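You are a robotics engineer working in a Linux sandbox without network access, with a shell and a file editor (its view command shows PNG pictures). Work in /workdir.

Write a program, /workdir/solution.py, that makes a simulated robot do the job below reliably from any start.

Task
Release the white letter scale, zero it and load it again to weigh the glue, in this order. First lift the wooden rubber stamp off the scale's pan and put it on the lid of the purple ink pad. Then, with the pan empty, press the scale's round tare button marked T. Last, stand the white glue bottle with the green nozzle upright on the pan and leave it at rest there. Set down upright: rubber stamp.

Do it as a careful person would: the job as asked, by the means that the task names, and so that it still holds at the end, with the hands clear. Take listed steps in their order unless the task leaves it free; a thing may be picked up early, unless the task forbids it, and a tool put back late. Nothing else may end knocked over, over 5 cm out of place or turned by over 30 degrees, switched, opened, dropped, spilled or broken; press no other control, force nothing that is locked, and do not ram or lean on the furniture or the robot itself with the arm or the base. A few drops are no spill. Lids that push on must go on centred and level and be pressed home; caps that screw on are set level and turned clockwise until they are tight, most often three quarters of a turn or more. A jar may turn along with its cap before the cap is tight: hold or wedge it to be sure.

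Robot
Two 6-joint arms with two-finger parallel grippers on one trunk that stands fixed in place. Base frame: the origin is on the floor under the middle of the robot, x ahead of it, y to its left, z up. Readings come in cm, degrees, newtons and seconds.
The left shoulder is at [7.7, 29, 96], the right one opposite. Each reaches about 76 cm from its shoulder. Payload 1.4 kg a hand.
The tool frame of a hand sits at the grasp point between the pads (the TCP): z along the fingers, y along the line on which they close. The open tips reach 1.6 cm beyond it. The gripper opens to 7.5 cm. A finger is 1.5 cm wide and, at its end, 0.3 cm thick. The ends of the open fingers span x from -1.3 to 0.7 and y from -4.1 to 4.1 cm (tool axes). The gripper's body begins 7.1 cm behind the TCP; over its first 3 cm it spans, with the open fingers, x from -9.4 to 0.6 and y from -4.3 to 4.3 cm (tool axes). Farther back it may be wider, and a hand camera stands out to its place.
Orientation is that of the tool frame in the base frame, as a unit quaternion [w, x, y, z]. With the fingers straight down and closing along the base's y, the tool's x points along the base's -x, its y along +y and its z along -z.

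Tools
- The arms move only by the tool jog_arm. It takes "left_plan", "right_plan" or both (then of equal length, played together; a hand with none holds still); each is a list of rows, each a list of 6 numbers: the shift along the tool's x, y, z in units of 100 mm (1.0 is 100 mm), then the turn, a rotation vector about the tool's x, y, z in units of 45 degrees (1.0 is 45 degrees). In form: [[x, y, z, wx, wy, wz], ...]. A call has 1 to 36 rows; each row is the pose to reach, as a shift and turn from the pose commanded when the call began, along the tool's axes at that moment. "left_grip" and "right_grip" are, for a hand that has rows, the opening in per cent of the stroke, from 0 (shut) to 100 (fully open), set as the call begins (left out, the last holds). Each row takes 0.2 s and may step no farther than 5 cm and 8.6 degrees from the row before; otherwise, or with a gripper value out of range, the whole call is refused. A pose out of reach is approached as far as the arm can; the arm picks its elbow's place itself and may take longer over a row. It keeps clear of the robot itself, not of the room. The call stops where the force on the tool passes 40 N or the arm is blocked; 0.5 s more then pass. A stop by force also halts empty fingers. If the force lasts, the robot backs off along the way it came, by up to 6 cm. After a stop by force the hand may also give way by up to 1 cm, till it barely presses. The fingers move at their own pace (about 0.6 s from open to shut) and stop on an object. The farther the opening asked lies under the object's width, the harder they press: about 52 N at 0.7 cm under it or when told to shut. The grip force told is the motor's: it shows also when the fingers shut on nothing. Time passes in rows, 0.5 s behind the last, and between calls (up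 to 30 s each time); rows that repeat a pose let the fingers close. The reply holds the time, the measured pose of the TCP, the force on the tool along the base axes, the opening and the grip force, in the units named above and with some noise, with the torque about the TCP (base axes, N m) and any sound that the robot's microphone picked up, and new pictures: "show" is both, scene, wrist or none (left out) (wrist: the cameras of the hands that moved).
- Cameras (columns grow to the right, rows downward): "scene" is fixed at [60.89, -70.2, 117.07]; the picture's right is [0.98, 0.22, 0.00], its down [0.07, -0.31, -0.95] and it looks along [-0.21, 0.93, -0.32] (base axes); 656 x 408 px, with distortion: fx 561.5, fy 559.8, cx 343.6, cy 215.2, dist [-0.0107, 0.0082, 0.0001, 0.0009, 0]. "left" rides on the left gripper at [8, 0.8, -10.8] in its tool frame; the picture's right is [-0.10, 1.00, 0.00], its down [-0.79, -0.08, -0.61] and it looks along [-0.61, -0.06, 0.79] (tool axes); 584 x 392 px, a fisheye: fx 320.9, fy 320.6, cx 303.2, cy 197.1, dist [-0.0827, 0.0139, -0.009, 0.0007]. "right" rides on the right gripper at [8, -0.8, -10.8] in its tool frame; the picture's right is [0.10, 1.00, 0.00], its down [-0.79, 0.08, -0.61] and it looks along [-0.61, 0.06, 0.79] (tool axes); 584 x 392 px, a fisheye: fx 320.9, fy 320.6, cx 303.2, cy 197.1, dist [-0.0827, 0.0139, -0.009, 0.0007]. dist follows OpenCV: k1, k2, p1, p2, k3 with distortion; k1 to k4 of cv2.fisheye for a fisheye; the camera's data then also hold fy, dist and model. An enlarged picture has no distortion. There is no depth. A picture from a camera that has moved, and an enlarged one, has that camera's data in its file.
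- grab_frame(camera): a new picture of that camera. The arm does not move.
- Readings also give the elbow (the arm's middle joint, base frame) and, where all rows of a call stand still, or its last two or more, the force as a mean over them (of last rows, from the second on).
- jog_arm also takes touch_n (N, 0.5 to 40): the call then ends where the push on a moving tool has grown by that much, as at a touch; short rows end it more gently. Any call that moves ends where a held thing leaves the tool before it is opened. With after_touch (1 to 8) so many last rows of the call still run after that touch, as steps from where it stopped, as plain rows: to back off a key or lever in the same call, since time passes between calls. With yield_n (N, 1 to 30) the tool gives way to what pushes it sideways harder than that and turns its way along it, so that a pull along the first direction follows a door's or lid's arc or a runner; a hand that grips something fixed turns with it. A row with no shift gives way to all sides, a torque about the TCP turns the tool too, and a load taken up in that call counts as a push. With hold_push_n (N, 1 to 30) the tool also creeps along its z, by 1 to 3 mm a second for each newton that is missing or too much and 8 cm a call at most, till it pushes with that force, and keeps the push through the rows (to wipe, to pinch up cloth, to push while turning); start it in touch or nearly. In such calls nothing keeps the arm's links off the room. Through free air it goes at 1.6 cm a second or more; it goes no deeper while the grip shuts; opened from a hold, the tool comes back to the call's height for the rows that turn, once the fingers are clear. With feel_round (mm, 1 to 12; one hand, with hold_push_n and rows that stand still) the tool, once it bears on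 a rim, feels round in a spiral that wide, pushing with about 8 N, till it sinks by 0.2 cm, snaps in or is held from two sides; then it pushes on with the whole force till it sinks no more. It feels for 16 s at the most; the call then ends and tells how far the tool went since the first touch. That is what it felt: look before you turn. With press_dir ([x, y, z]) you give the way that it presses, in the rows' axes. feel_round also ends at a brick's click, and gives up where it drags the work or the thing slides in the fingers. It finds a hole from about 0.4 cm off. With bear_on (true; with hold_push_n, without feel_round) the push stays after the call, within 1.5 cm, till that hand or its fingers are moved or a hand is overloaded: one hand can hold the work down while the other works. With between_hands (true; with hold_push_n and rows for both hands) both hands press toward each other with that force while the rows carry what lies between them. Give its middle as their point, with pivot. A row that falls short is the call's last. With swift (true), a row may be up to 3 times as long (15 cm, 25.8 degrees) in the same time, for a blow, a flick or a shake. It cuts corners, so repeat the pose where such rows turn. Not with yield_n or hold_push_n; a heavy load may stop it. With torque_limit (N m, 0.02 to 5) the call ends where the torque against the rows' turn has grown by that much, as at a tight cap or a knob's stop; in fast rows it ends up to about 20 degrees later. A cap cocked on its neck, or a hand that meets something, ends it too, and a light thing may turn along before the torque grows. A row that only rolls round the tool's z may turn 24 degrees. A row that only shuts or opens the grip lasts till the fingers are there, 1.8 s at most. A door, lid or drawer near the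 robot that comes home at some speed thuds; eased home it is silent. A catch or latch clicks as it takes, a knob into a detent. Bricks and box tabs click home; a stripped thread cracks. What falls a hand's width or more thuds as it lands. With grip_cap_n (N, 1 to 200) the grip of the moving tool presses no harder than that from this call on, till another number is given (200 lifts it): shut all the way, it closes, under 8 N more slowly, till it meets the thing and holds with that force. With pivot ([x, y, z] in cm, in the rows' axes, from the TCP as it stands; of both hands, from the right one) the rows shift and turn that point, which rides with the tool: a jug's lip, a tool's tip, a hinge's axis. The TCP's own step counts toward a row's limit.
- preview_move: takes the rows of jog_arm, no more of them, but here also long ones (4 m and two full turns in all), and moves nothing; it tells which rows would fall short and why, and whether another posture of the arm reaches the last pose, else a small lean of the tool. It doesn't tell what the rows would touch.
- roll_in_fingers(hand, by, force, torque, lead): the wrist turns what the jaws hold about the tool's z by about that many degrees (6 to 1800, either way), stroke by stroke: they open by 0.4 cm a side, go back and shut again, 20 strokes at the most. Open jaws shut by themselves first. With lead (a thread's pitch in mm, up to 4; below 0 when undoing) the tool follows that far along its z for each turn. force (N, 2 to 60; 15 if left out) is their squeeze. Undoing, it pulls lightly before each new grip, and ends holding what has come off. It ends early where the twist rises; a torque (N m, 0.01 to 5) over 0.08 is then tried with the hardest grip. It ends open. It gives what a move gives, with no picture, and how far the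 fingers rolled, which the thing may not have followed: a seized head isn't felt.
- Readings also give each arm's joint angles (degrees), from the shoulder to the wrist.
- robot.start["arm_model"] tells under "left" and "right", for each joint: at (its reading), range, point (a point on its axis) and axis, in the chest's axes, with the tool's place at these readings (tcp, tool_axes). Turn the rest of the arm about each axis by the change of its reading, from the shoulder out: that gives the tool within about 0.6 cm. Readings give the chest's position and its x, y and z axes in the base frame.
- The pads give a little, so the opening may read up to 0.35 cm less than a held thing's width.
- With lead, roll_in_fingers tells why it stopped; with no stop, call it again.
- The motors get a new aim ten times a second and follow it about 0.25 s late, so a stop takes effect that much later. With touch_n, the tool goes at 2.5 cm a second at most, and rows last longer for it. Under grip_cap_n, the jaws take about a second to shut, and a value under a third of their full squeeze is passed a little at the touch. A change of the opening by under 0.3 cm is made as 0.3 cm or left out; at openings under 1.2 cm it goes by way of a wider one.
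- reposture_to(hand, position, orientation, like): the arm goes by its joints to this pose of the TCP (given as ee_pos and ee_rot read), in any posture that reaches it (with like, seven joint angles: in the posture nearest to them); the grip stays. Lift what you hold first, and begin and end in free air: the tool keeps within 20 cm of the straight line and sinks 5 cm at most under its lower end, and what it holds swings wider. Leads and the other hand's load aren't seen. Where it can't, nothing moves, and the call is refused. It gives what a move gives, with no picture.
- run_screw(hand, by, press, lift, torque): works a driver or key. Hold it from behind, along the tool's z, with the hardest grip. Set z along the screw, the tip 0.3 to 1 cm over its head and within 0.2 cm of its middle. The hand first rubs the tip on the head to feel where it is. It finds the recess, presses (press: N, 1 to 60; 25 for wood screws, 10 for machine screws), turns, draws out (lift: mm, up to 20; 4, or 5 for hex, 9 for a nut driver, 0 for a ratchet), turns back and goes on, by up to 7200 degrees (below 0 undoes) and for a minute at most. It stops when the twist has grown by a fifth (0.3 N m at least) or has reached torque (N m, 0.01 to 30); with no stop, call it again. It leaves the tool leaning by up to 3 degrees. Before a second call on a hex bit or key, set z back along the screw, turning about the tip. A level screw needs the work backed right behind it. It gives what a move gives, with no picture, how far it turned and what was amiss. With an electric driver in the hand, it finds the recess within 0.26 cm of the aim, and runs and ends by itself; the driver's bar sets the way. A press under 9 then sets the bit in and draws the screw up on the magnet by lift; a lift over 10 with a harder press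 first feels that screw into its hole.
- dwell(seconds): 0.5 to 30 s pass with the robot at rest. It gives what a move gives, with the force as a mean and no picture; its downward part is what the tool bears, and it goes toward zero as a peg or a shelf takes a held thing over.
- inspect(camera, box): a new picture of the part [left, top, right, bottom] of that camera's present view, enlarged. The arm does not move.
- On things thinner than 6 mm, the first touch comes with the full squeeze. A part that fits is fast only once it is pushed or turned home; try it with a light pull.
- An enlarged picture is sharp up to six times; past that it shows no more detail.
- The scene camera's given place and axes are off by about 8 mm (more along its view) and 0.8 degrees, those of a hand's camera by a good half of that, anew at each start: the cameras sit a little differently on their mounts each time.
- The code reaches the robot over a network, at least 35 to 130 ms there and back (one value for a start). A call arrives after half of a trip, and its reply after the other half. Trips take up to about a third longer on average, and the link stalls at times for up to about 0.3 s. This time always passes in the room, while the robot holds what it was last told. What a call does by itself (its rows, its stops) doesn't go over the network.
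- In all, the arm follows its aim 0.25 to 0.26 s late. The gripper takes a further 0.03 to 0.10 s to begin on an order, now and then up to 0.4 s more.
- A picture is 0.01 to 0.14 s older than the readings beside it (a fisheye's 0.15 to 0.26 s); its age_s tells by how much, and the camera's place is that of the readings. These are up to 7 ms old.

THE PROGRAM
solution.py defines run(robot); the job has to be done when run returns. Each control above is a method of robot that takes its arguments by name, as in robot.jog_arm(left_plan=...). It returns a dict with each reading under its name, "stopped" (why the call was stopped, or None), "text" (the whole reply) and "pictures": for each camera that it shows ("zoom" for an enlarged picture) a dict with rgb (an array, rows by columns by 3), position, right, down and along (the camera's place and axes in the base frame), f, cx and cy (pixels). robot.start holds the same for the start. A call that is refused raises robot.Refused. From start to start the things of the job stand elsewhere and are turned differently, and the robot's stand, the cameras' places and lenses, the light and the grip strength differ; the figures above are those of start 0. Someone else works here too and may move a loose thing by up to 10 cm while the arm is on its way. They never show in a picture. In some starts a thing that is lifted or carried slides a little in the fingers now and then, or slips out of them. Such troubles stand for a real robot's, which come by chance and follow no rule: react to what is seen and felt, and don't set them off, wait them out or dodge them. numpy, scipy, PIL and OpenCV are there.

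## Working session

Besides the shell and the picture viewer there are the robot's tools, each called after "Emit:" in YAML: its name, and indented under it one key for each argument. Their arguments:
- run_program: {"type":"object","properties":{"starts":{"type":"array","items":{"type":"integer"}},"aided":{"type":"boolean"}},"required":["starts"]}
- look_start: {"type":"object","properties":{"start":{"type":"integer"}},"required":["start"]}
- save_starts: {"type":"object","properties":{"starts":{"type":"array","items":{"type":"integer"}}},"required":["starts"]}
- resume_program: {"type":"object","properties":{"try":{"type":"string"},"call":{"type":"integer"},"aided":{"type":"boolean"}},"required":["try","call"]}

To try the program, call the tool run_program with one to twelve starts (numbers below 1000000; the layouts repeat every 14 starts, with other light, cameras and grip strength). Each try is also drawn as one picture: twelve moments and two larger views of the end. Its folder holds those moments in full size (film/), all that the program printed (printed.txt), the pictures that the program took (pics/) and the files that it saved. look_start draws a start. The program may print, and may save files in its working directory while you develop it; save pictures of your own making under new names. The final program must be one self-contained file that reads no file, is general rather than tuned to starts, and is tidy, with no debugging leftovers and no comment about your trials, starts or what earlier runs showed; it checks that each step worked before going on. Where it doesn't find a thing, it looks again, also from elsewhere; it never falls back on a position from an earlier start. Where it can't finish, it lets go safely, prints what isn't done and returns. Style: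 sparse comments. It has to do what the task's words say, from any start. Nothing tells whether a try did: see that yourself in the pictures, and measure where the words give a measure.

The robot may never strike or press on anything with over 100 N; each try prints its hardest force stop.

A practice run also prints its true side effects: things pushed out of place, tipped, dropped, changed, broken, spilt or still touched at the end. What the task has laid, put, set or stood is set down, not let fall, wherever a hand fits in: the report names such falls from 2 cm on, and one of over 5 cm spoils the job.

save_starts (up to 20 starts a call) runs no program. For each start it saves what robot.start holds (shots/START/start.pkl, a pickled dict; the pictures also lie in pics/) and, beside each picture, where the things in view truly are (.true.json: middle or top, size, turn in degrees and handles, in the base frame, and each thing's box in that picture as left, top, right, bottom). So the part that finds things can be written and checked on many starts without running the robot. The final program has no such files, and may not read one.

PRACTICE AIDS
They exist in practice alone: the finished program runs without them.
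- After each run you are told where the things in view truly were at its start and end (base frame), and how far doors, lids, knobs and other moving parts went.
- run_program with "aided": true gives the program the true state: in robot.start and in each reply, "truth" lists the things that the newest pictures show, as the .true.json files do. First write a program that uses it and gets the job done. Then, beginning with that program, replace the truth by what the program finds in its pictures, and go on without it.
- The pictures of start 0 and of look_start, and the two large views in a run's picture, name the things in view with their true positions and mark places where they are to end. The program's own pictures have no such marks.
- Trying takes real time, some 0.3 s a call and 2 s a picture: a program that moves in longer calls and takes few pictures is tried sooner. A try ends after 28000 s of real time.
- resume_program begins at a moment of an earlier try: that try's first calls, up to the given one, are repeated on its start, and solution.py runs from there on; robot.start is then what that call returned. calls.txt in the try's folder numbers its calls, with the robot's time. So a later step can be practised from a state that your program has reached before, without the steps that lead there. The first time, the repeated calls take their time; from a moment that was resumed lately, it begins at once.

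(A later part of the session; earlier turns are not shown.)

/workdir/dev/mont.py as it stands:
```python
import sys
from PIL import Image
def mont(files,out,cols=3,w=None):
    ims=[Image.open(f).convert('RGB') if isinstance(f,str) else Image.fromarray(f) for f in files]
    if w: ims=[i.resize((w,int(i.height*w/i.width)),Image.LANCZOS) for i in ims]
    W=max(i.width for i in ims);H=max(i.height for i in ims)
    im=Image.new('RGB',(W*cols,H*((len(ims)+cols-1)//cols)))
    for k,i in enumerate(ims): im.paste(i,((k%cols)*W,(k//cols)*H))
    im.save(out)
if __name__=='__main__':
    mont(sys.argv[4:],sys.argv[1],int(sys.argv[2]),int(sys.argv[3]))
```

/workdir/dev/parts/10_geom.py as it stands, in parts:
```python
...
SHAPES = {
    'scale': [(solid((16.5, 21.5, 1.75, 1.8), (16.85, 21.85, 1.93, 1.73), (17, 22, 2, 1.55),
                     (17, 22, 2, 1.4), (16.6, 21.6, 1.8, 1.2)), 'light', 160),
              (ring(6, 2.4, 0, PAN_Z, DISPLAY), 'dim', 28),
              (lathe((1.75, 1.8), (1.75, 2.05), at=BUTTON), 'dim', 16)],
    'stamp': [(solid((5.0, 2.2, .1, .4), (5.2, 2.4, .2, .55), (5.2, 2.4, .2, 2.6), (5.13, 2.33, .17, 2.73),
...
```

Emit:
run_program:
  starts: [2,4,5,8,9,10,11,12]
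  aided: true

```text
start 2: the program ran to its end; ended at 44 s after 44 calls; force stops 0; side effects: none; picture: runs/004_start2/film.png
truly, at the start (base frame, cm): rubber stamp middle [58.5, 1.9, 79.2], turned 134.0 degrees; ink pad middle [59.0, 16.3, 76.6], turned -61.0 degrees; letter scale tare button middle [49.4, -14.9, 77.9], slid to -0.0 (shut 0.0, open 0.2); glue bottle middle [70.7, -4.7, 84.2], turned 69.0 degrees; letter scale pan top [52.9, -3.7, 77.8], turned -45.0 degrees; left table drawer middle [29.5, 25.2, 66.4], slid to 0.0 (shut 0.0, open 31.0); ink pad lid middle [59.2, 16.4, 77.4], turned to -0.0 degrees (shut 0.0, open 125.0); letter scale middle [51.6, -4.9, 76.9], turned -45.0 degrees; long thin paper wedge middle [62.1, 29.4, 76.0], its own corners [[57.3, 28.0, 76.0], [57.9, 26.7, 76.0], [66.7, 31.4, 76.0], [66.3, 31.7, 76.0]], 100% lying open; long wide paper wedge middle [62.5, 30.8, 76.0], its own corners [[57.1, 30.0, 76.1], [57.2, 28.1, 76.0], [67.8, 32.6, 76.1], [57.1, 30.0, 76.1]], 100% lying open; letter middle [36.1, 50.2, 76.0], its own corners [[25.3, 45.5, 76.0], [33.3, 38.8, 76.0], [46.8, 54.9, 76.0], [38.8, 61.6, 76.0]], 100% lying open; paper scrap middle [62.7, 33.3, 76.0], its own corners [[61.9, 33.1, 76.0], [62.0, 31.9, 76.0], [63.4, 34.1, 76.0], [63.4, 34.2, 76.0]], 100% lying open; paper strip middle [61.5, 35.5, 76.0], its own corners [[58.9, 35.3, 76.0], [63.7, 34.3, 76.0], [64.1, 36.0, 76.0], [59.2, 36.5, 76.0]], 100% lying open; paper strip middle [63.4, 32.9, 76.0], its own corners [[61.4, 30.9, 76.0], [61.4, 30.9, 76.0], [65.1, 34.5, 76.0], [63.4, 33.8, 76.0]], 100% lying open; paper scrap middle [64.3, 32.0, 76.0], its own corners [[63.6, 31.9, 76.0], [63.6, 31.9, 76.0], [64.8, 31.9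, 76.0], [64.0, 32.6, 76.0]], 100% lying open
truly, at the end (base frame, cm): rubber stamp middle [58.5, 1.9, 79.2], turned 134.0 degrees; ink pad middle [59.0, 16.3, 76.6], turned -61.0 degrees; letter scale tare button middle [49.4, -14.9, 77.9], slid to -0.0 (shut 0.0, open 0.2); glue bottle middle [70.7, -4.7, 84.2], turned 69.0 degrees; letter scale pan top [52.9, -3.7, 77.8], turned -45.0 degrees; letter middle [36.1, 50.2, 76.0], its own corners [[25.3, 45.5, 76.0], [33.3, 38.8, 76.0], [46.8, 54.9, 76.0], [38.8, 61.6, 76.0]], 100% lying open; left table drawer middle [29.5, 25.2, 66.4], slid to 0.0 (shut 0.0, open 31.0); chrysanthemum spray middle [55.9, 38.3, 78.2], turned -45.0 degrees; long wide paper wedge middle [62.5, 30.8, 76.0], its own corners [[57.1, 30.0, 76.1], [57.2, 28.1, 76.0], [67.8, 32.6, 76.1], [57.1, 30.0, 76.1]], 100% lying open; long thin paper wedge middle [62.1, 29.4, 76.0], its own corners [[57.3, 28.0, 76.0], [57.9, 26.7, 76.0], [66.7, 31.4, 76.0], [66.3, 31.7, 76.0]], 100% lying open; ink pad lid middle [59.2, 16.4, 77.4], turned to -0.0 degrees (shut 0.0, open 125.0); paper strip middle [61.5, 35.5, 76.0], its own corners [[58.9, 35.3, 76.0], [63.7, 34.3, 76.0], [64.1, 36.0, 76.0], [59.2, 36.5, 76.0]], 100% lying open; letter scale middle [51.6, -4.9, 76.9], turned -45.0 degrees; paper scrap middle [62.7, 33.3, 76.0], its own corners [[61.9, 33.1, 76.0], [62.0, 31.9, 76.0], [63.4, 34.1, 76.0], [63.4, 34.2, 76.0]], 100% lying open; paper strip middle [63.4, 32.9, 76.0], its own corners [[61.4, 30.9, 76.0], [61.4, 30.9, 76.0], [65.1, 34.5, 76.0], [63.4, 33.8, 76.0]], 100% lying open; paper scrap middle [64.3, 32.0, 76.0], its own corners [[63.6, 31.9, 76.0], [63.6, 31.9, 76.0], [64.8, 31.9, 76.0], [64.0, 32.6, 76.0]], 100% lying open
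truly, parts that move: letter scale tare button slides from 0 (shut) to 2 (open) mm: -0 at the start, -0 to -0 on the way, -0 at the end; left table drawer slides from 0 (shut) to 310 (open) mm: 0 at the start, 0 to 0 on the way, 0 at the end; ink pad lid turns from 0 (shut) to 125 (open) degrees: -0 at the start, -0 to -0 on the way, -0 at the end; glue nozzle turns from 0 (shut) to 180 (open) degrees: 0 at the start, 0 to 0 on the way, 0 at the end; right table drawer slides from 0 (shut) to 310 (open) mm: 0 at the start, 0 to 0 on the way, 0 at the end

start 4: the program ran to its end; ended at 44 s after 42 calls; force stops 0; side effects: stamp invited was dragged, not carried; picture: runs/004_start4/film.png
truly, at the start (base frame, cm): rubber stamp middle [60.0, -6.4, 79.2], turned 95.0 degrees; ink pad middle [59.4, 11.5, 76.6], turned -38.0 degrees; letter scale tare button middle [53.0, -18.4, 77.9], slid to -0.0 (shut 0.0, open 0.2); glue bottle middle [70.0, 3.7, 84.2], turned 135.0 degrees; letter scale pan top [56.4, -7.2, 77.8], turned -45.0 degrees; left table drawer middle [33.0, 21.7, 66.4], slid to 0.0 (shut 0.0, open 31.0); letter scale middle [55.2, -8.5, 76.9], turned -45.0 degrees; ink pad lid middle [59.5, 11.6, 77.4], turned to -0.0 degrees (shut 0.0, open 125.0); glue nozzle middle [70.0, 3.7, 93.5], turned to 0.0 degrees (shut 0.0, open 180.0); letter middle [39.6, 46.7, 76.0], its own corners [[28.8, 42.0, 76.0], [36.9, 35.3, 76.0], [50.3, 51.4, 76.0], [42.3, 58.1, 76.0]], 100% lying open; long thin paper wedge middle [65.6, 25.9, 76.0], its own corners [[60.8, 24.5, 76.0], [61.5, 23.2, 76.0], [70.2, 27.9, 76.0], [69.8, 28.2, 76.0]], 100% lying open; long wide paper wedge middle [66.0, 27.3, 76.0], its own corners [[60.7, 26.5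, 76.1], [60.7, 24.6, 76.0], [71.3, 29.1, 76.1], [60.7, 26.5, 76.1]], 100% lying open
truly, at the end (base frame, cm): rubber stamp middle [52.6, -8.2, 79.2], turned 92.0 degrees; ink pad middle [59.4, 11.5, 76.6], turned -38.0 degrees; letter scale tare button middle [53.0, -18.4, 77.9], slid to -0.0 (shut 0.0, open 0.2); glue bottle middle [70.0, 3.7, 84.2], turned 135.0 degrees; letter scale pan top [56.4, -7.2, 77.8], turned -45.0 degrees; letter middle [39.6, 46.7, 76.0], its own corners [[28.8, 42.0, 76.0], [36.9, 35.3, 76.0], [50.3, 51.4, 76.0], [42.3, 58.1, 76.0]], 100% lying open; left table drawer middle [33.0, 21.7, 66.4], slid to 0.0 (shut 0.0, open 31.0); letter scale middle [55.2, -8.5, 76.9], turned -45.0 degrees; chrysanthemum spray middle [59.4, 34.8, 78.2], turned -45.0 degrees
truly, parts that move: letter scale tare button slides from 0 (shut) to 2 (open) mm: -0 at the start, -0 to -0 on the way, -0 at the end; left table drawer slides from 0 (shut) to 310 (open) mm: 0 at the start, 0 to 0 on the way, 0 at the end; ink pad lid turns from 0 (shut) to 125 (open) degrees: -0 at the start, -0 to -0 on the way, -0 at the end; glue nozzle turns from 0 (shut) to 180 (open) degrees: 0 at the start, 0 to 0 on the way, 0 at the end; right table drawer slides from 0 (shut) to 310 (open) mm: 0 at the start, 0 to 0 on the way, 0 at the end

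start 5: the program ran to its end; ended at 44 s after 44 calls; force stops 0; side effects: none; picture: runs/004_start5/film.png
truly, at the start (base frame, cm): rubber stamp middle [53.2, -1.0, 79.2], turned 8.0 degrees; ink pad middle [48.0, 19.5, 76.6], turned 44.0 degrees; letter scale tare button middle [45.9, -11.4, 77.9], slid to -0.0 (shut 0.0, open 0.2); glue bottle middle [62.3, 14.9, 84.2], turned 35.0 degrees; letter scale pan top [49.4, -0.1, 77.8], turned -45.0 degrees; ink pad lid middle [47.9, 19.6, 77.4], turned to -0.0 degrees (shut 0.0, open 125.0); letter scale middle [48.1, -1.4, 76.9], turned -45.0 degrees; glue nozzle middle [62.3, 14.9, 93.5], turned to 0.0 degrees (shut 0.0, open 180.0); left table drawer middle [25.9, 28.8, 66.4], slid to 0.0 (shut 0.0, open 31.0); long thin paper wedge middle [58.5, 33.0, 76.0], its own corners [[53.8, 31.5, 76.0], [54.4, 30.3, 76.0], [63.1, 35.0, 76.0], [62.7, 35.2, 76.0]], 100% lying open; long wide paper wedge middle [58.9, 34.4, 76.0], its own corners [[53.6, 33.5, 76.1], [53.7, 31.6, 76.0], [64.2, 36.2, 76.1], [53.6, 33.5, 76.1]], 100% lying open; paper strip middle [59.9, 36.5, 76.0], its own corners [[57.8, 34.5, 76.0], [57.8, 34.5, 76.0], [61.5, 38.1, 76.0], [59.9, 37.4, 76.0]], 100% lying open; paper strip middle [58.0, 39.1, 76.0], its own corners [[55.4, 38.8, 76.0], [60.2, 37.9, 76.0], [60.6, 39.5, 76.0], [55.7, 40.1, 76.0]], 100% lying open; paper scrap middle [60.7, 35.6, 76.0], its own corners [[60.0, 35.4, 76.0], [60.0, 35.4, 76.0], [61.2, 35.4, 76.0], [60.4, 36.2, 76.0]], 100% lying open; letter middle [32.5, 53.8, 76.0], its own corners [[21.7, 49.1, 76.0], [29.8, 42.3, 76.0], [43.3, 58.4, 76.0], [35.2, 65.2, 76.0]], 100% lying open
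truly, at the end (base frame, cm): rubber stamp middle [53.2, -1.0, 79.2], turned 8.0 degrees; ink pad middle [48.0, 19.5, 76.6], turned 44.0 degrees; letter scale tare button middle [45.9, -11.4, 77.9], slid to -0.0 (shut 0.0, open 0.2); glue bottle middle [62.3, 14.9, 84.2], turned 35.0 degrees; letter scale pan top [49.4, -0.1, 77.8], turned -45.0 degrees; letter middle [32.5, 53.8, 76.0], its own corners [[21.7, 49.1, 76.0], [29.8, 42.3, 76.0], [43.3, 58.4, 76.0], [35.2, 65.2, 76.0]], 100% lying open; ink pad lid middle [47.9, 19.6, 77.4], turned to -0.0 degrees (shut 0.0, open 125.0); left table drawer middle [25.9, 28.8, 66.4], slid to 0.0 (shut 0.0, open 31.0); long wide paper wedge middle [58.9, 34.4, 76.0], its own corners [[53.6, 33.5, 76.1], [53.7, 31.6, 76.0], [64.2, 36.2, 76.1], [53.6, 33.5, 76.1]], 100% lying open; long thin paper wedge middle [58.5, 33.0, 76.0], its own corners [[53.8, 31.5, 76.0], [54.4, 30.3, 76.0], [63.1, 35.0, 76.0], [62.7, 35.2, 76.0]], 100% lying open; glue nozzle middle [62.3, 14.9, 93.5], turned to 0.0 degrees (shut 0.0, open 180.0); chrysanthemum spray middle [52.3, 41.9, 78.2], turned -45.0 degrees; paper strip middle [58.0, 39.1, 76.0], its own corners [[55.4, 38.8, 76.0], [60.2, 37.9, 76.0], [60.6, 39.5, 76.0], [55.7, 40.1, 76.0]], 100% lying open; paper strip middle [59.9, 36.5, 76.0], its own corners [[57.8, 34.5, 76.0], [57.8, 34.5, 76.0], [61.5, 38.1, 76.0], [59.9, 37.4, 76.0]], 100% lying open; paper scrap middle [60.7, 35.6, 76.0], its own corners [[60.0, 35.4, 76.0], [60.0, 35.4, 76.0], [61.2, 35.4, 76.0], [60.4, 36.2, 76.0]], 100% lying open; chrysanthemum spray middle [55.8, 41.3, 78.0], turned -45.0 degrees
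truly, parts that move: letter scale tare button slides from 0 (shut) to 2 (open) mm: -0 at the start, -0 to -0 on the way, -0 at the end; ink pad lid turns from 0 (shut) to 125 (open) degrees: -0 at the start, -0 to -0 on the way, -0 at the end; glue nozzle turns from 0 (shut) to 180 (open) degrees: 0 at the start, 0 to 0 on the way, 0 at the end; left table drawer slides from 0 (shut) to 310 (open) mm: 0 at the start, 0 to 0 on the way, 0 at the end; right table drawer slides from 0 (shut) to 310 (open) mm: 0 at the start, 0 to 0 on the way, 0 at the end

start 8: the program ran to its end; ended at 43 s after 42 calls; force stops 0; side effects: none; picture: runs/004_start8/film.png
truly, at the start (base frame, cm): rubber stamp middle [47.0, 7.5, 79.2], turned -151.0 degrees; ink pad middle [56.8, 18.6, 76.6], turned 158.0 degrees; letter scale tare button middle [45.9, -11.4, 77.9], slid to -0.0 (shut 0.0, open 0.2); glue bottle middle [66.6, 11.2, 84.2], turned -21.0 degrees; letter scale pan top [49.4, -0.1, 77.8], turned -45.0 degrees; letter scale middle [48.1, -1.4, 76.9], turned -45.0 degrees; ink pad lid middle [56.8, 18.5, 77.4], turned to -0.0 degrees (shut 0.0, open 125.0); left table drawer middle [25.9, 28.8, 66.4], slid to 0.0 (shut 0.0, open 31.0); glue nozzle middle [66.6, 11.2, 93.5], turned to 0.0 degrees (shut 0.0, open 180.0); long thin paper wedge middle [58.5, 33.0, 76.0], its own corners [[53.8, 31.5, 76.0], [54.4, 30.2, 76.0], [63.2, 35.0, 76.0], [62.7, 35.2, 76.0]], 100% lying open; long wide paper wedge middle [58.9, 34.4, 76.0], its own corners [[53.6, 33.5, 76.1], [53.7, 31.6, 76.0], [64.2, 36.2, 76.1], [53.6, 33.5, 76.1]], 100% lying open; paper strip middle [59.9, 36.5, 76.0], its own corners [[57.8, 34.4, 76.0], [57.8, 34.4, 76.0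], [61.5, 38.1, 76.0], [59.9, 37.4, 76.0]], 100% lying open; paper strip middle [58.0, 39.0, 76.0], its own corners [[55.4, 38.8, 76.0], [60.2, 37.8, 76.0], [60.6, 39.5, 76.0], [55.7, 40.1, 76.0]], 100% lying open; letter middle [32.5, 53.7, 76.0], its own corners [[21.8, 49.1, 76.0], [29.8, 42.3, 76.0], [43.3, 58.4, 76.0], [35.3, 65.2, 76.0]], 100% lying open
truly, at the end (base frame, cm): rubber stamp middle [47.0, 7.5, 79.2], turned -151.0 degrees; ink pad middle [56.8, 18.6, 76.6], turned 158.0 degrees; letter scale tare button middle [45.9, -11.4, 77.9], slid to -0.0 (shut 0.0, open 0.2); glue bottle middle [66.6, 11.2, 84.2], turned -21.0 degrees; letter scale pan top [49.4, -0.1, 77.8], turned -45.0 degrees; letter middle [32.5, 53.7, 76.0], its own corners [[21.8, 49.1, 76.0], [29.8, 42.3, 76.0], [43.3, 58.4, 76.0], [35.3, 65.2, 76.0]], 100% lying open; left table drawer middle [25.9, 28.8, 66.4], slid to 0.0 (shut 0.0, open 31.0); long wide paper wedge middle [58.9, 34.4, 76.0], its own corners [[53.6, 33.5, 76.1], [53.7, 31.6, 76.0], [64.2, 36.2, 76.1], [53.6, 33.5, 76.1]], 100% lying open; long thin paper wedge middle [58.5, 33.0, 76.0], its own corners [[53.8, 31.5, 76.0], [54.4, 30.2, 76.0], [63.2, 35.0, 76.0], [62.7, 35.2, 76.0]], 100% lying open; ink pad lid middle [56.8, 18.5, 77.4], turned to -0.0 degrees (shut 0.0, open 125.0); chrysanthemum spray middle [52.4, 41.8, 78.2], turned -45.0 degrees; paper strip middle [58.0, 39.0, 76.0], its own corners [[55.4, 38.8, 76.0], [60.2, 37.8, 76.0], [60.6, 39.5, 76.0], [55.7, 40.1, 76.0]], 100% lying open; paper strip middle [59.9, 36.5, 76.0], its own corners [[57.8, 34.4, 76.0], [57.8, 34.4, 76.0], [61.5, 38.1, 76.0], [59.9, 37.4, 76.0]], 100% lying open; chrysanthemum spray middle [55.8, 41.3, 78.0], turned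 -45.0 degrees; short paper wedge middle [62.7, 39.4, 76.0], its own corners [[60.5, 39.0, 76.0], [60.4, 37.4, 76.1], [65.0, 40.6, 76.1], [60.5, 39.0, 76.0]], 100% lying open; letter scale middle [48.1, -1.4, 76.9], turned -45.0 degrees
truly, parts that move: letter scale tare button slides from 0 (shut) to 2 (open) mm: -0 at the start, -0 to -0 on the way, -0 at the end; ink pad lid turns from 0 (shut) to 125 (open) degrees: -0 at the start, -0 to -0 on the way, -0 at the end; left table drawer slides from 0 (shut) to 310 (open) mm: 0 at the start, 0 to 0 on the way, 0 at the end; glue nozzle turns from 0 (shut) to 180 (open) degrees: 0 at the start, 0 to 0 on the way, 0 at the end; right table drawer slides from 0 (shut) to 310 (open) mm: 0 at the start, 0 to 0 on the way, 0 at the end

start 9: the program ran to its end; ended at 46 s after 45 calls; force stops 0; side effects: none; picture: runs/004_start9/film.png
truly, at the start (base frame, cm): rubber stamp middle [60.5, -1.7, 79.2], turned -90.0 degrees; ink pad middle [59.2, 14.9, 76.6], turned 42.0 degrees; letter scale tare button middle [49.4, -14.9, 77.9], slid to -0.0 (shut 0.0, open 0.2); glue bottle middle [64.8, 5.3, 84.2], turned -143.0 degrees; letter scale pan top [52.9, -3.7, 77.8], turned -45.0 degrees; letter scale middle [51.6, -4.9, 76.9], turned -45.0 degrees; left table drawer middle [29.5, 25.2, 66.4], slid to 0.0 (shut 0.0, open 31.0); ink pad lid middle [59.1, 15.0, 77.4], turned to -0.0 degrees (shut 0.0, open 125.0); glue nozzle middle [64.8, 5.3, 93.5], turned to 0.0 degrees (shut 0.0, open 180.0); long thin paper wedge middle [62.0, 29.5, 76.0], its own corners [[57.3, 28.0, 76.0], [57.9, 26.7, 76.0], [66.7, 31.5, 76.0], [66.3, 31.7, 76.0]], 100% lying open; long wide paper wedge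 middle [62.5, 30.9, 76.0], its own corners [[57.1, 30.0, 76.1], [57.2, 28.1, 76.0], [67.7, 32.6, 76.1], [57.1, 30.0, 76.1]], 100% lying open; letter middle [36.0, 50.2, 76.0], its own corners [[25.3, 45.5, 76.0], [33.3, 38.8, 76.0], [46.8, 54.9, 76.0], [38.8, 61.6, 76.0]], 100% lying open; paper scrap middle [62.7, 33.4, 76.0], its own corners [[61.9, 33.1, 76.0], [62.0, 31.9, 76.0], [63.4, 34.1, 76.0], [63.4, 34.2, 76.0]], 100% lying open; paper strip middle [61.5, 35.5, 76.0], its own corners [[58.9, 35.3, 76.0], [63.7, 34.3, 76.0], [64.1, 36.0, 76.0], [59.2, 36.5, 76.0]], 100% lying open; paper strip middle [63.4, 32.9, 76.0], its own corners [[61.4, 30.9, 76.0], [61.4, 30.9, 76.0], [65.1, 34.6, 76.0], [63.4, 33.9, 76.0]], 100% lying open
truly, at the end (base frame, cm): rubber stamp middle [60.5, -1.7, 79.2], turned -90.0 degrees; ink pad middle [59.2, 14.9, 76.6], turned 42.0 degrees; letter scale tare button middle [49.4, -14.9, 77.9], slid to -0.0 (shut 0.0, open 0.2); glue bottle middle [64.8, 5.3, 84.2], turned -143.0 degrees; letter scale pan top [52.9, -3.7, 77.8], turned -45.0 degrees; letter middle [36.0, 50.2, 76.0], its own corners [[25.3, 45.5, 76.0], [33.3, 38.8, 76.0], [46.8, 54.9, 76.0], [38.8, 61.6, 76.0]], 100% lying open; left table drawer middle [29.5, 25.2, 66.4], slid to 0.0 (shut 0.0, open 31.0); chrysanthemum spray middle [55.9, 38.3, 78.2], turned -45.0 degrees; long wide paper wedge middle [62.5, 30.9, 76.0], its own corners [[57.1, 30.0, 76.1], [57.2, 28.1, 76.0], [67.7, 32.6, 76.1], [57.1, 30.0, 76.1]], 100% lying open; long thin paper wedge middle [62.0, 29.5, 76.0], its own corners [[57.3, 28.0, 76.0], [57.9, 26.7, 76.0], [66.7, 31.5, 76.0], [66.3, 31.7, 76.0]], 100% lying open; paper strip middle [61.5, 35.5, 76.0], its own corners [[58.9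, 35.3, 76.0], [63.7, 34.3, 76.0], [64.1, 36.0, 76.0], [59.2, 36.5, 76.0]], 100% lying open; ink pad lid middle [59.1, 15.0, 77.4], turned to -0.0 degrees (shut 0.0, open 125.0); paper scrap middle [62.7, 33.4, 76.0], its own corners [[61.9, 33.1, 76.0], [62.0, 31.9, 76.0], [63.4, 34.1, 76.0], [63.4, 34.2, 76.0]], 100% lying open; letter scale middle [51.6, -4.9, 76.9], turned -45.0 degrees; paper strip middle [63.4, 32.9, 76.0], its own corners [[61.4, 30.9, 76.0], [61.4, 30.9, 76.0], [65.1, 34.6, 76.0], [63.4, 33.9, 76.0]], 100% lying open; chrysanthemum spray middle [59.3, 37.8, 78.0], turned -45.0 degrees
truly, parts that move: letter scale tare button slides from 0 (shut) to 2 (open) mm: -0 at the start, -0 to -0 on the way, -0 at the end; left table drawer slides from 0 (shut) to 310 (open) mm: 0 at the start, 0 to 0 on the way, 0 at the end; ink pad lid turns from 0 (shut) to 125 (open) degrees: -0 at the start, -0 to -0 on the way, -0 at the end; glue nozzle turns from 0 (shut) to 180 (open) degrees: 0 at the start, 0 to 0 on the way, 0 at the end; right table drawer slides from 0 (shut) to 310 (open) mm: 0 at the start, 0 to 0 on the way, 0 at the end

start 10: the program ran to its end; ended at 43 s after 43 calls; force stops 0; side effects: none; picture: runs/004_start10/film.png
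truly, at the start (base frame, cm): rubber stamp middle [62.4, -3.0, 79.2], turned 34.0 degrees; ink pad middle [61.9, 21.8, 76.6], turned -48.0 degrees; letter scale tare button middle [53.0, -11.4, 77.9], slid to -0.0 (shut 0.0, open 0.2); glue bottle middle [69.8, 9.7, 84.2], turned -75.0 degrees; letter scale pan top [56.4, -0.1, 77.8], turned -45.0 degrees; letter scale middle [55.2, -1.4, 76.9], turned -45.0 degrees; left table drawer middle [33.0, 28.8, 66.4], slid to 0.0 (shut 0.0, open 31.0); ink pad lid middle [62.1, 21.9, 77.4], turned to -0.0 degrees (shut 0.0, open 125.0); glue nozzle middle [69.8, 9.7, 93.5], turned to 0.0 degrees (shut 0.0, open 180.0)
truly, at the end (base frame, cm): rubber stamp middle [62.4, -3.0, 79.2], turned 34.0 degrees; ink pad middle [61.9, 21.8, 76.6], turned -48.0 degrees; letter scale tare button middle [53.0, -11.4, 77.9], slid to -0.0 (shut 0.0, open 0.2); glue bottle middle [69.8, 9.7, 84.2], turned -75.0 degrees; letter scale pan top [56.4, -0.1, 77.8], turned -45.0 degrees; left table drawer middle [33.0, 28.8, 66.4], slid to 0.0 (shut 0.0, open 31.0); letter middle [39.6, 53.7, 76.0], its own corners [[28.8, 49.1, 76.0], [36.9, 42.3, 76.0], [50.4, 58.4, 76.0], [42.3, 65.2, 76.0]], 100% lying open; ink pad lid middle [62.1, 21.9, 77.4], turned to -0.0 degrees (shut 0.0, open 125.0)
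truly, parts that move: letter scale tare button slides from 0 (shut) to 2 (open) mm: -0 at the start, -0 to -0 on the way, -0 at the end; left table drawer slides from 0 (shut) to 310 (open) mm: 0 at the start, 0 to 0 on the way, 0 at the end; ink pad lid turns from 0 (shut) to 125 (open) degrees: -0 at the start, -0 to -0 on the way, -0 at the end; glue nozzle turns from 0 (shut) to 180 (open) degrees: 0 at the start, 0 to 0 on the way, 0 at the end; right table drawer slides from 0 (shut) to 310 (open) mm: 0 at the start, 0 to 0 on the way, 0 at the end

start 11: the program ran to its end; ended at 41 s after 41 calls; force stops 0; side effects: none; picture: runs/004_start11/film.png
truly, at the start (base frame, cm): rubber stamp middle [47.4, 5.5, 79.2], turned 126.0 degrees; ink pad middle [56.5, 21.0, 76.6], turned -42.0 degrees; letter scale tare button middle [45.9, -11.4, 77.9], slid to -0.0 (shut 0.0, open 0.2); glue bottle middle [63.6, 10.7, 84.2], turned 30.0 degrees; letter scale pan top [49.4, -0.1, 77.8], turned -45.0 degrees; letter scale middle [48.1, -1.4, 76.9], turned -45.0 degrees; glue nozzle middle [63.6, 10.7, 93.5], turned to 0.0 degrees (shut 0.0, open 180.0); ink pad lid middle [56.6, 21.1, 77.4], turned to -0.0 degrees (shut 0.0, open 125.0); left table drawer middle [25.9, 28.8, 66.4], slid to 0.0 (shut 0.0, open 31.0); long thin paper wedge middle [58.5, 33.0, 76.0], its own corners [[53.8, 31.5, 76.0], [54.4, 30.3, 76.0], [63.1, 35.0, 76.0], [62.7, 35.2, 76.0]], 100% lying open; long wide paper wedge middle [58.9, 34.4, 76.0], its own corners [[53.6, 33.5, 76.1], [53.7, 31.6, 76.0], [64.2, 36.2, 76.1], [53.6, 33.5, 76.1]], 100% lying open; paper strip middle [59.9, 36.5, 76.0], its own corners [[57.8, 34.5, 76.0], [57.8, 34.5, 76.0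], [61.5, 38.1, 76.0], [59.9, 37.4, 76.0]], 100% lying open; paper strip middle [58.0, 39.1, 76.0], its own corners [[55.4, 38.8, 76.0], [60.2, 37.9, 76.0], [60.6, 39.5, 76.0], [55.7, 40.1, 76.0]], 100% lying open
truly, at the end (base frame, cm): rubber stamp middle [47.4, 5.5, 79.2], turned 126.0 degrees; ink pad middle [56.5, 21.0, 76.6], turned -42.0 degrees; letter scale tare button middle [45.9, -11.4, 77.9], slid to -0.0 (shut 0.0, open 0.2); glue bottle middle [63.6, 10.7, 84.2], turned 30.0 degrees; letter scale pan top [49.4, -0.1, 77.8], turned -45.0 degrees; letter middle [32.5, 53.8, 76.0], its own corners [[21.7, 49.1, 76.0], [29.8, 42.3, 76.0], [43.3, 58.4, 76.0], [35.2, 65.2, 76.0]], 100% lying open; left table drawer middle [25.9, 28.8, 66.4], slid to 0.0 (shut 0.0, open 31.0); long wide paper wedge middle [58.9, 34.4, 76.0], its own corners [[53.6, 33.5, 76.1], [53.7, 31.6, 76.0], [64.2, 36.2, 76.1], [53.6, 33.5, 76.1]], 100% lying open; ink pad lid middle [56.6, 21.1, 77.4], turned to -0.0 degrees (shut 0.0, open 125.0); long thin paper wedge middle [58.5, 33.0, 76.0], its own corners [[53.8, 31.5, 76.0], [54.4, 30.3, 76.0], [63.1, 35.0, 76.0], [62.7, 35.2, 76.0]], 100% lying open; chrysanthemum spray middle [52.3, 41.9, 78.2], turned -45.0 degrees; paper strip middle [58.0, 39.1, 76.0], its own corners [[55.4, 38.8, 76.0], [60.2, 37.9, 76.0], [60.6, 39.5, 76.0], [55.7, 40.1, 76.0]], 100% lying open; paper strip middle [59.9, 36.5, 76.0], its own corners [[57.8, 34.5, 76.0], [57.8, 34.5, 76.0], [61.5, 38.1, 76.0], [59.9, 37.4, 76.0]], 100% lying open; glue nozzle middle [63.6, 10.7, 93.5], turned to 0.0 degrees (shut 0.0, open 180.0); chrysanthemum spray middle [55.8, 41.3, 78.0], turned -45.0 degrees; short paper wedge middle [62.7, 39.4, 76.0], its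 own corners [[60.5, 39.1, 76.0], [60.4, 37.4, 76.1], [65.0, 40.6, 76.1], [60.5, 39.1, 76.0]], 100% lying open
truly, parts that move: letter scale tare button slides from 0 (shut) to 2 (open) mm: -0 at the start, -0 to -0 on the way, -0 at the end; glue nozzle turns from 0 (shut) to 180 (open) degrees: 0 at the start, 0 to 0 on the way, 0 at the end; ink pad lid turns from 0 (shut) to 125 (open) degrees: -0 at the start, -0 to -0 on the way, -0 at the end; left table drawer slides from 0 (shut) to 310 (open) mm: 0 at the start, 0 to 0 on the way, 0 at the end; right table drawer slides from 0 (shut) to 310 (open) mm: 0 at the start, 0 to 0 on the way, 0 at the end

start 12: the program ran to its end; ended at 43 s after 44 calls; force stops 0; side effects: none; picture: runs/004_start12/film.png
truly, at the start (base frame, cm): rubber stamp middle [59.1, -4.1, 79.2], turned -132.0 degrees; ink pad middle [60.8, 15.9, 76.6], turned -46.0 degrees; letter scale tare button middle [49.4, -14.9, 77.9], slid to -0.0 (shut 0.0, open 0.2); glue bottle middle [67.9, 2.9, 84.2], turned 39.0 degrees; letter scale pan top [52.9, -3.7, 77.8], turned -45.0 degrees; letter scale middle [51.6, -4.9, 76.9], turned -45.0 degrees; left table drawer middle [29.5, 25.2, 66.4], slid to 0.0 (shut 0.0, open 31.0); ink pad lid middle [60.9, 16.0, 77.4], turned to -0.0 degrees (shut 0.0, open 125.0); glue nozzle middle [67.9, 2.9, 93.5], turned to 0.0 degrees (shut 0.0, open 180.0); long thin paper wedge middle [62.0, 29.5, 76.0], its own corners [[57.3, 28.0, 76.0], [57.9, 26.7, 76.0], [66.7, 31.5, 76.0], [66.3, 31.7, 76.0]], 100% lying open; long wide paper wedge middle [62.5, 30.9, 76.0], its own corners [[57.1, 30.0, 76.1], [57.2, 28.1, 76.0], [67.7, 32.6, 76.1], [57.1, 30.0, 76.1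]], 100% lying open; letter middle [36.0, 50.2, 76.0], its own corners [[25.3, 45.5, 76.0], [33.3, 38.8, 76.0], [46.8, 54.9, 76.0], [38.8, 61.6, 76.0]], 100% lying open
truly, at the end (base frame, cm): rubber stamp middle [59.1, -4.1, 79.2], turned -132.0 degrees; ink pad middle [60.8, 15.9, 76.6], turned -46.0 degrees; letter scale tare button middle [49.4, -14.9, 77.9], slid to -0.0 (shut 0.0, open 0.2); glue bottle middle [67.9, 2.9, 84.2], turned 39.0 degrees; letter scale pan top [52.9, -3.7, 77.8], turned -45.0 degrees; letter middle [36.0, 50.2, 76.0], its own corners [[25.3, 45.5, 76.0], [33.3, 38.8, 76.0], [46.8, 54.9, 76.0], [38.8, 61.6, 76.0]], 100% lying open; left table drawer middle [29.5, 25.2, 66.4], slid to 0.0 (shut 0.0, open 31.0); chrysanthemum spray middle [55.9, 38.3, 78.2], turned -45.0 degrees; long wide paper wedge middle [62.5, 30.9, 76.0], its own corners [[57.1, 30.0, 76.1], [57.2, 28.1, 76.0], [67.7, 32.6, 76.1], [57.1, 30.0, 76.1]], 100% lying open; long thin paper wedge middle [62.0, 29.5, 76.0], its own corners [[57.3, 28.0, 76.0], [57.9, 26.7, 76.0], [66.7, 31.5, 76.0], [66.3, 31.7, 76.0]], 100% lying open; paper strip middle [61.5, 35.5, 76.0], its own corners [[58.9, 35.3, 76.0], [63.7, 34.3, 76.0], [64.1, 36.0, 76.0], [59.2, 36.5, 76.0]], 100% lying open; letter scale middle [51.6, -4.9, 76.9], turned -45.0 degrees; paper scrap middle [62.7, 33.4, 76.0], its own corners [[61.9, 33.1, 76.0], [62.0, 31.9, 76.0], [63.4, 34.1, 76.0], [63.4, 34.2, 76.0]], 100% lying open; paper strip middle [63.4, 32.9, 76.0], its own corners [[61.4, 30.9, 76.0], [61.4, 30.9, 76.0], [65.1, 34.6, 76.0], [63.4, 33.9, 76.0]], 100% lying open; ink pad lid middle [60.9, 16.0, 77.4], turned to -0.0 degrees (shut 0.0, open 125.0); paper scrap middle [64.2, 32.1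, 76.0], its own corners [[63.5, 31.9, 76.0], [63.5, 31.9, 76.0], [64.8, 31.9, 76.0], [64.0, 32.7, 76.0]], 100% lying open
truly, parts that move: letter scale tare button slides from 0 (shut) to 2 (open) mm: -0 at the start, -0 to -0 on the way, -0 at the end; left table drawer slides from 0 (shut) to 310 (open) mm: 0 at the start, 0 to 0 on the way, 0 at the end; ink pad lid turns from 0 (shut) to 125 (open) degrees: -0 at the start, -0 to -0 on the way, -0 at the end; glue nozzle turns from 0 (shut) to 180 (open) degrees: 0 at the start, 0 to 0 on the way, 0 at the end; right table drawer slides from 0 (shut) to 310 (open) mm: 0 at the start, 0 to 0 on the way, 0 at the end
```

```bash
cd /workdir
cd dev; python3 - <<'E'
import pickle,numpy as np
from mont import mont
d=pickle.load(open('../runs/004_start4/log.pkl','rb'))
for l in d['log']: print(l['hand'],l['tag'],l['things']['stamp'][0],l['pic']['position'])
mont([l['pic']['rgb'] for l in d['log'] if l['pic'].get('model')][:12],'a.png',4,390)
E
```

```text
left survey [60.  -6.4 77.8] [39.81  6.58 96.15]
left tips [60.  -6.4 77.8] [39.8   6.57 96.14]
left stamp far [60.  -6.4 77.8] [39.68 -4.14 91.85]
left stamp near [57.6 -7.  77.8] [43.45 -4.6  86.93]
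left pad far [52.6 -8.2 77.8] [41.2  18.39 93.52]
left pad near [52.6 -8.2 77.8] [45.49 16.9  87.45]
left bottle far [52.6 -8.2 77.8] [41.2  16.24 94.47]
left bottle near [52.6 -8.2 77.8] [51.03 12.11 90.08]
left nozzle [52.6 -8.2 77.8] [51.03 12.1  90.08]
right survey [52.6 -8.2 77.8] [ 37.   -16.73  96.14]
right tips [52.6 -8.2 77.8] [ 37.   -16.73  96.15]
right button far [52.6 -8.2 77.8] [ 38.52 -22.83  96.51]
right button near [52.6 -8.2 77.8] [ 40.51 -22.43  90.55]
right bottle far [52.6 -8.2 77.8] [ 42.45 -11.65  94.95]
right bottle near [52.6 -8.2 77.8] [52.06 -6.66 90.07]
right nozzle [52.6 -8.2 77.8] [52.06 -6.65 90.06]
```

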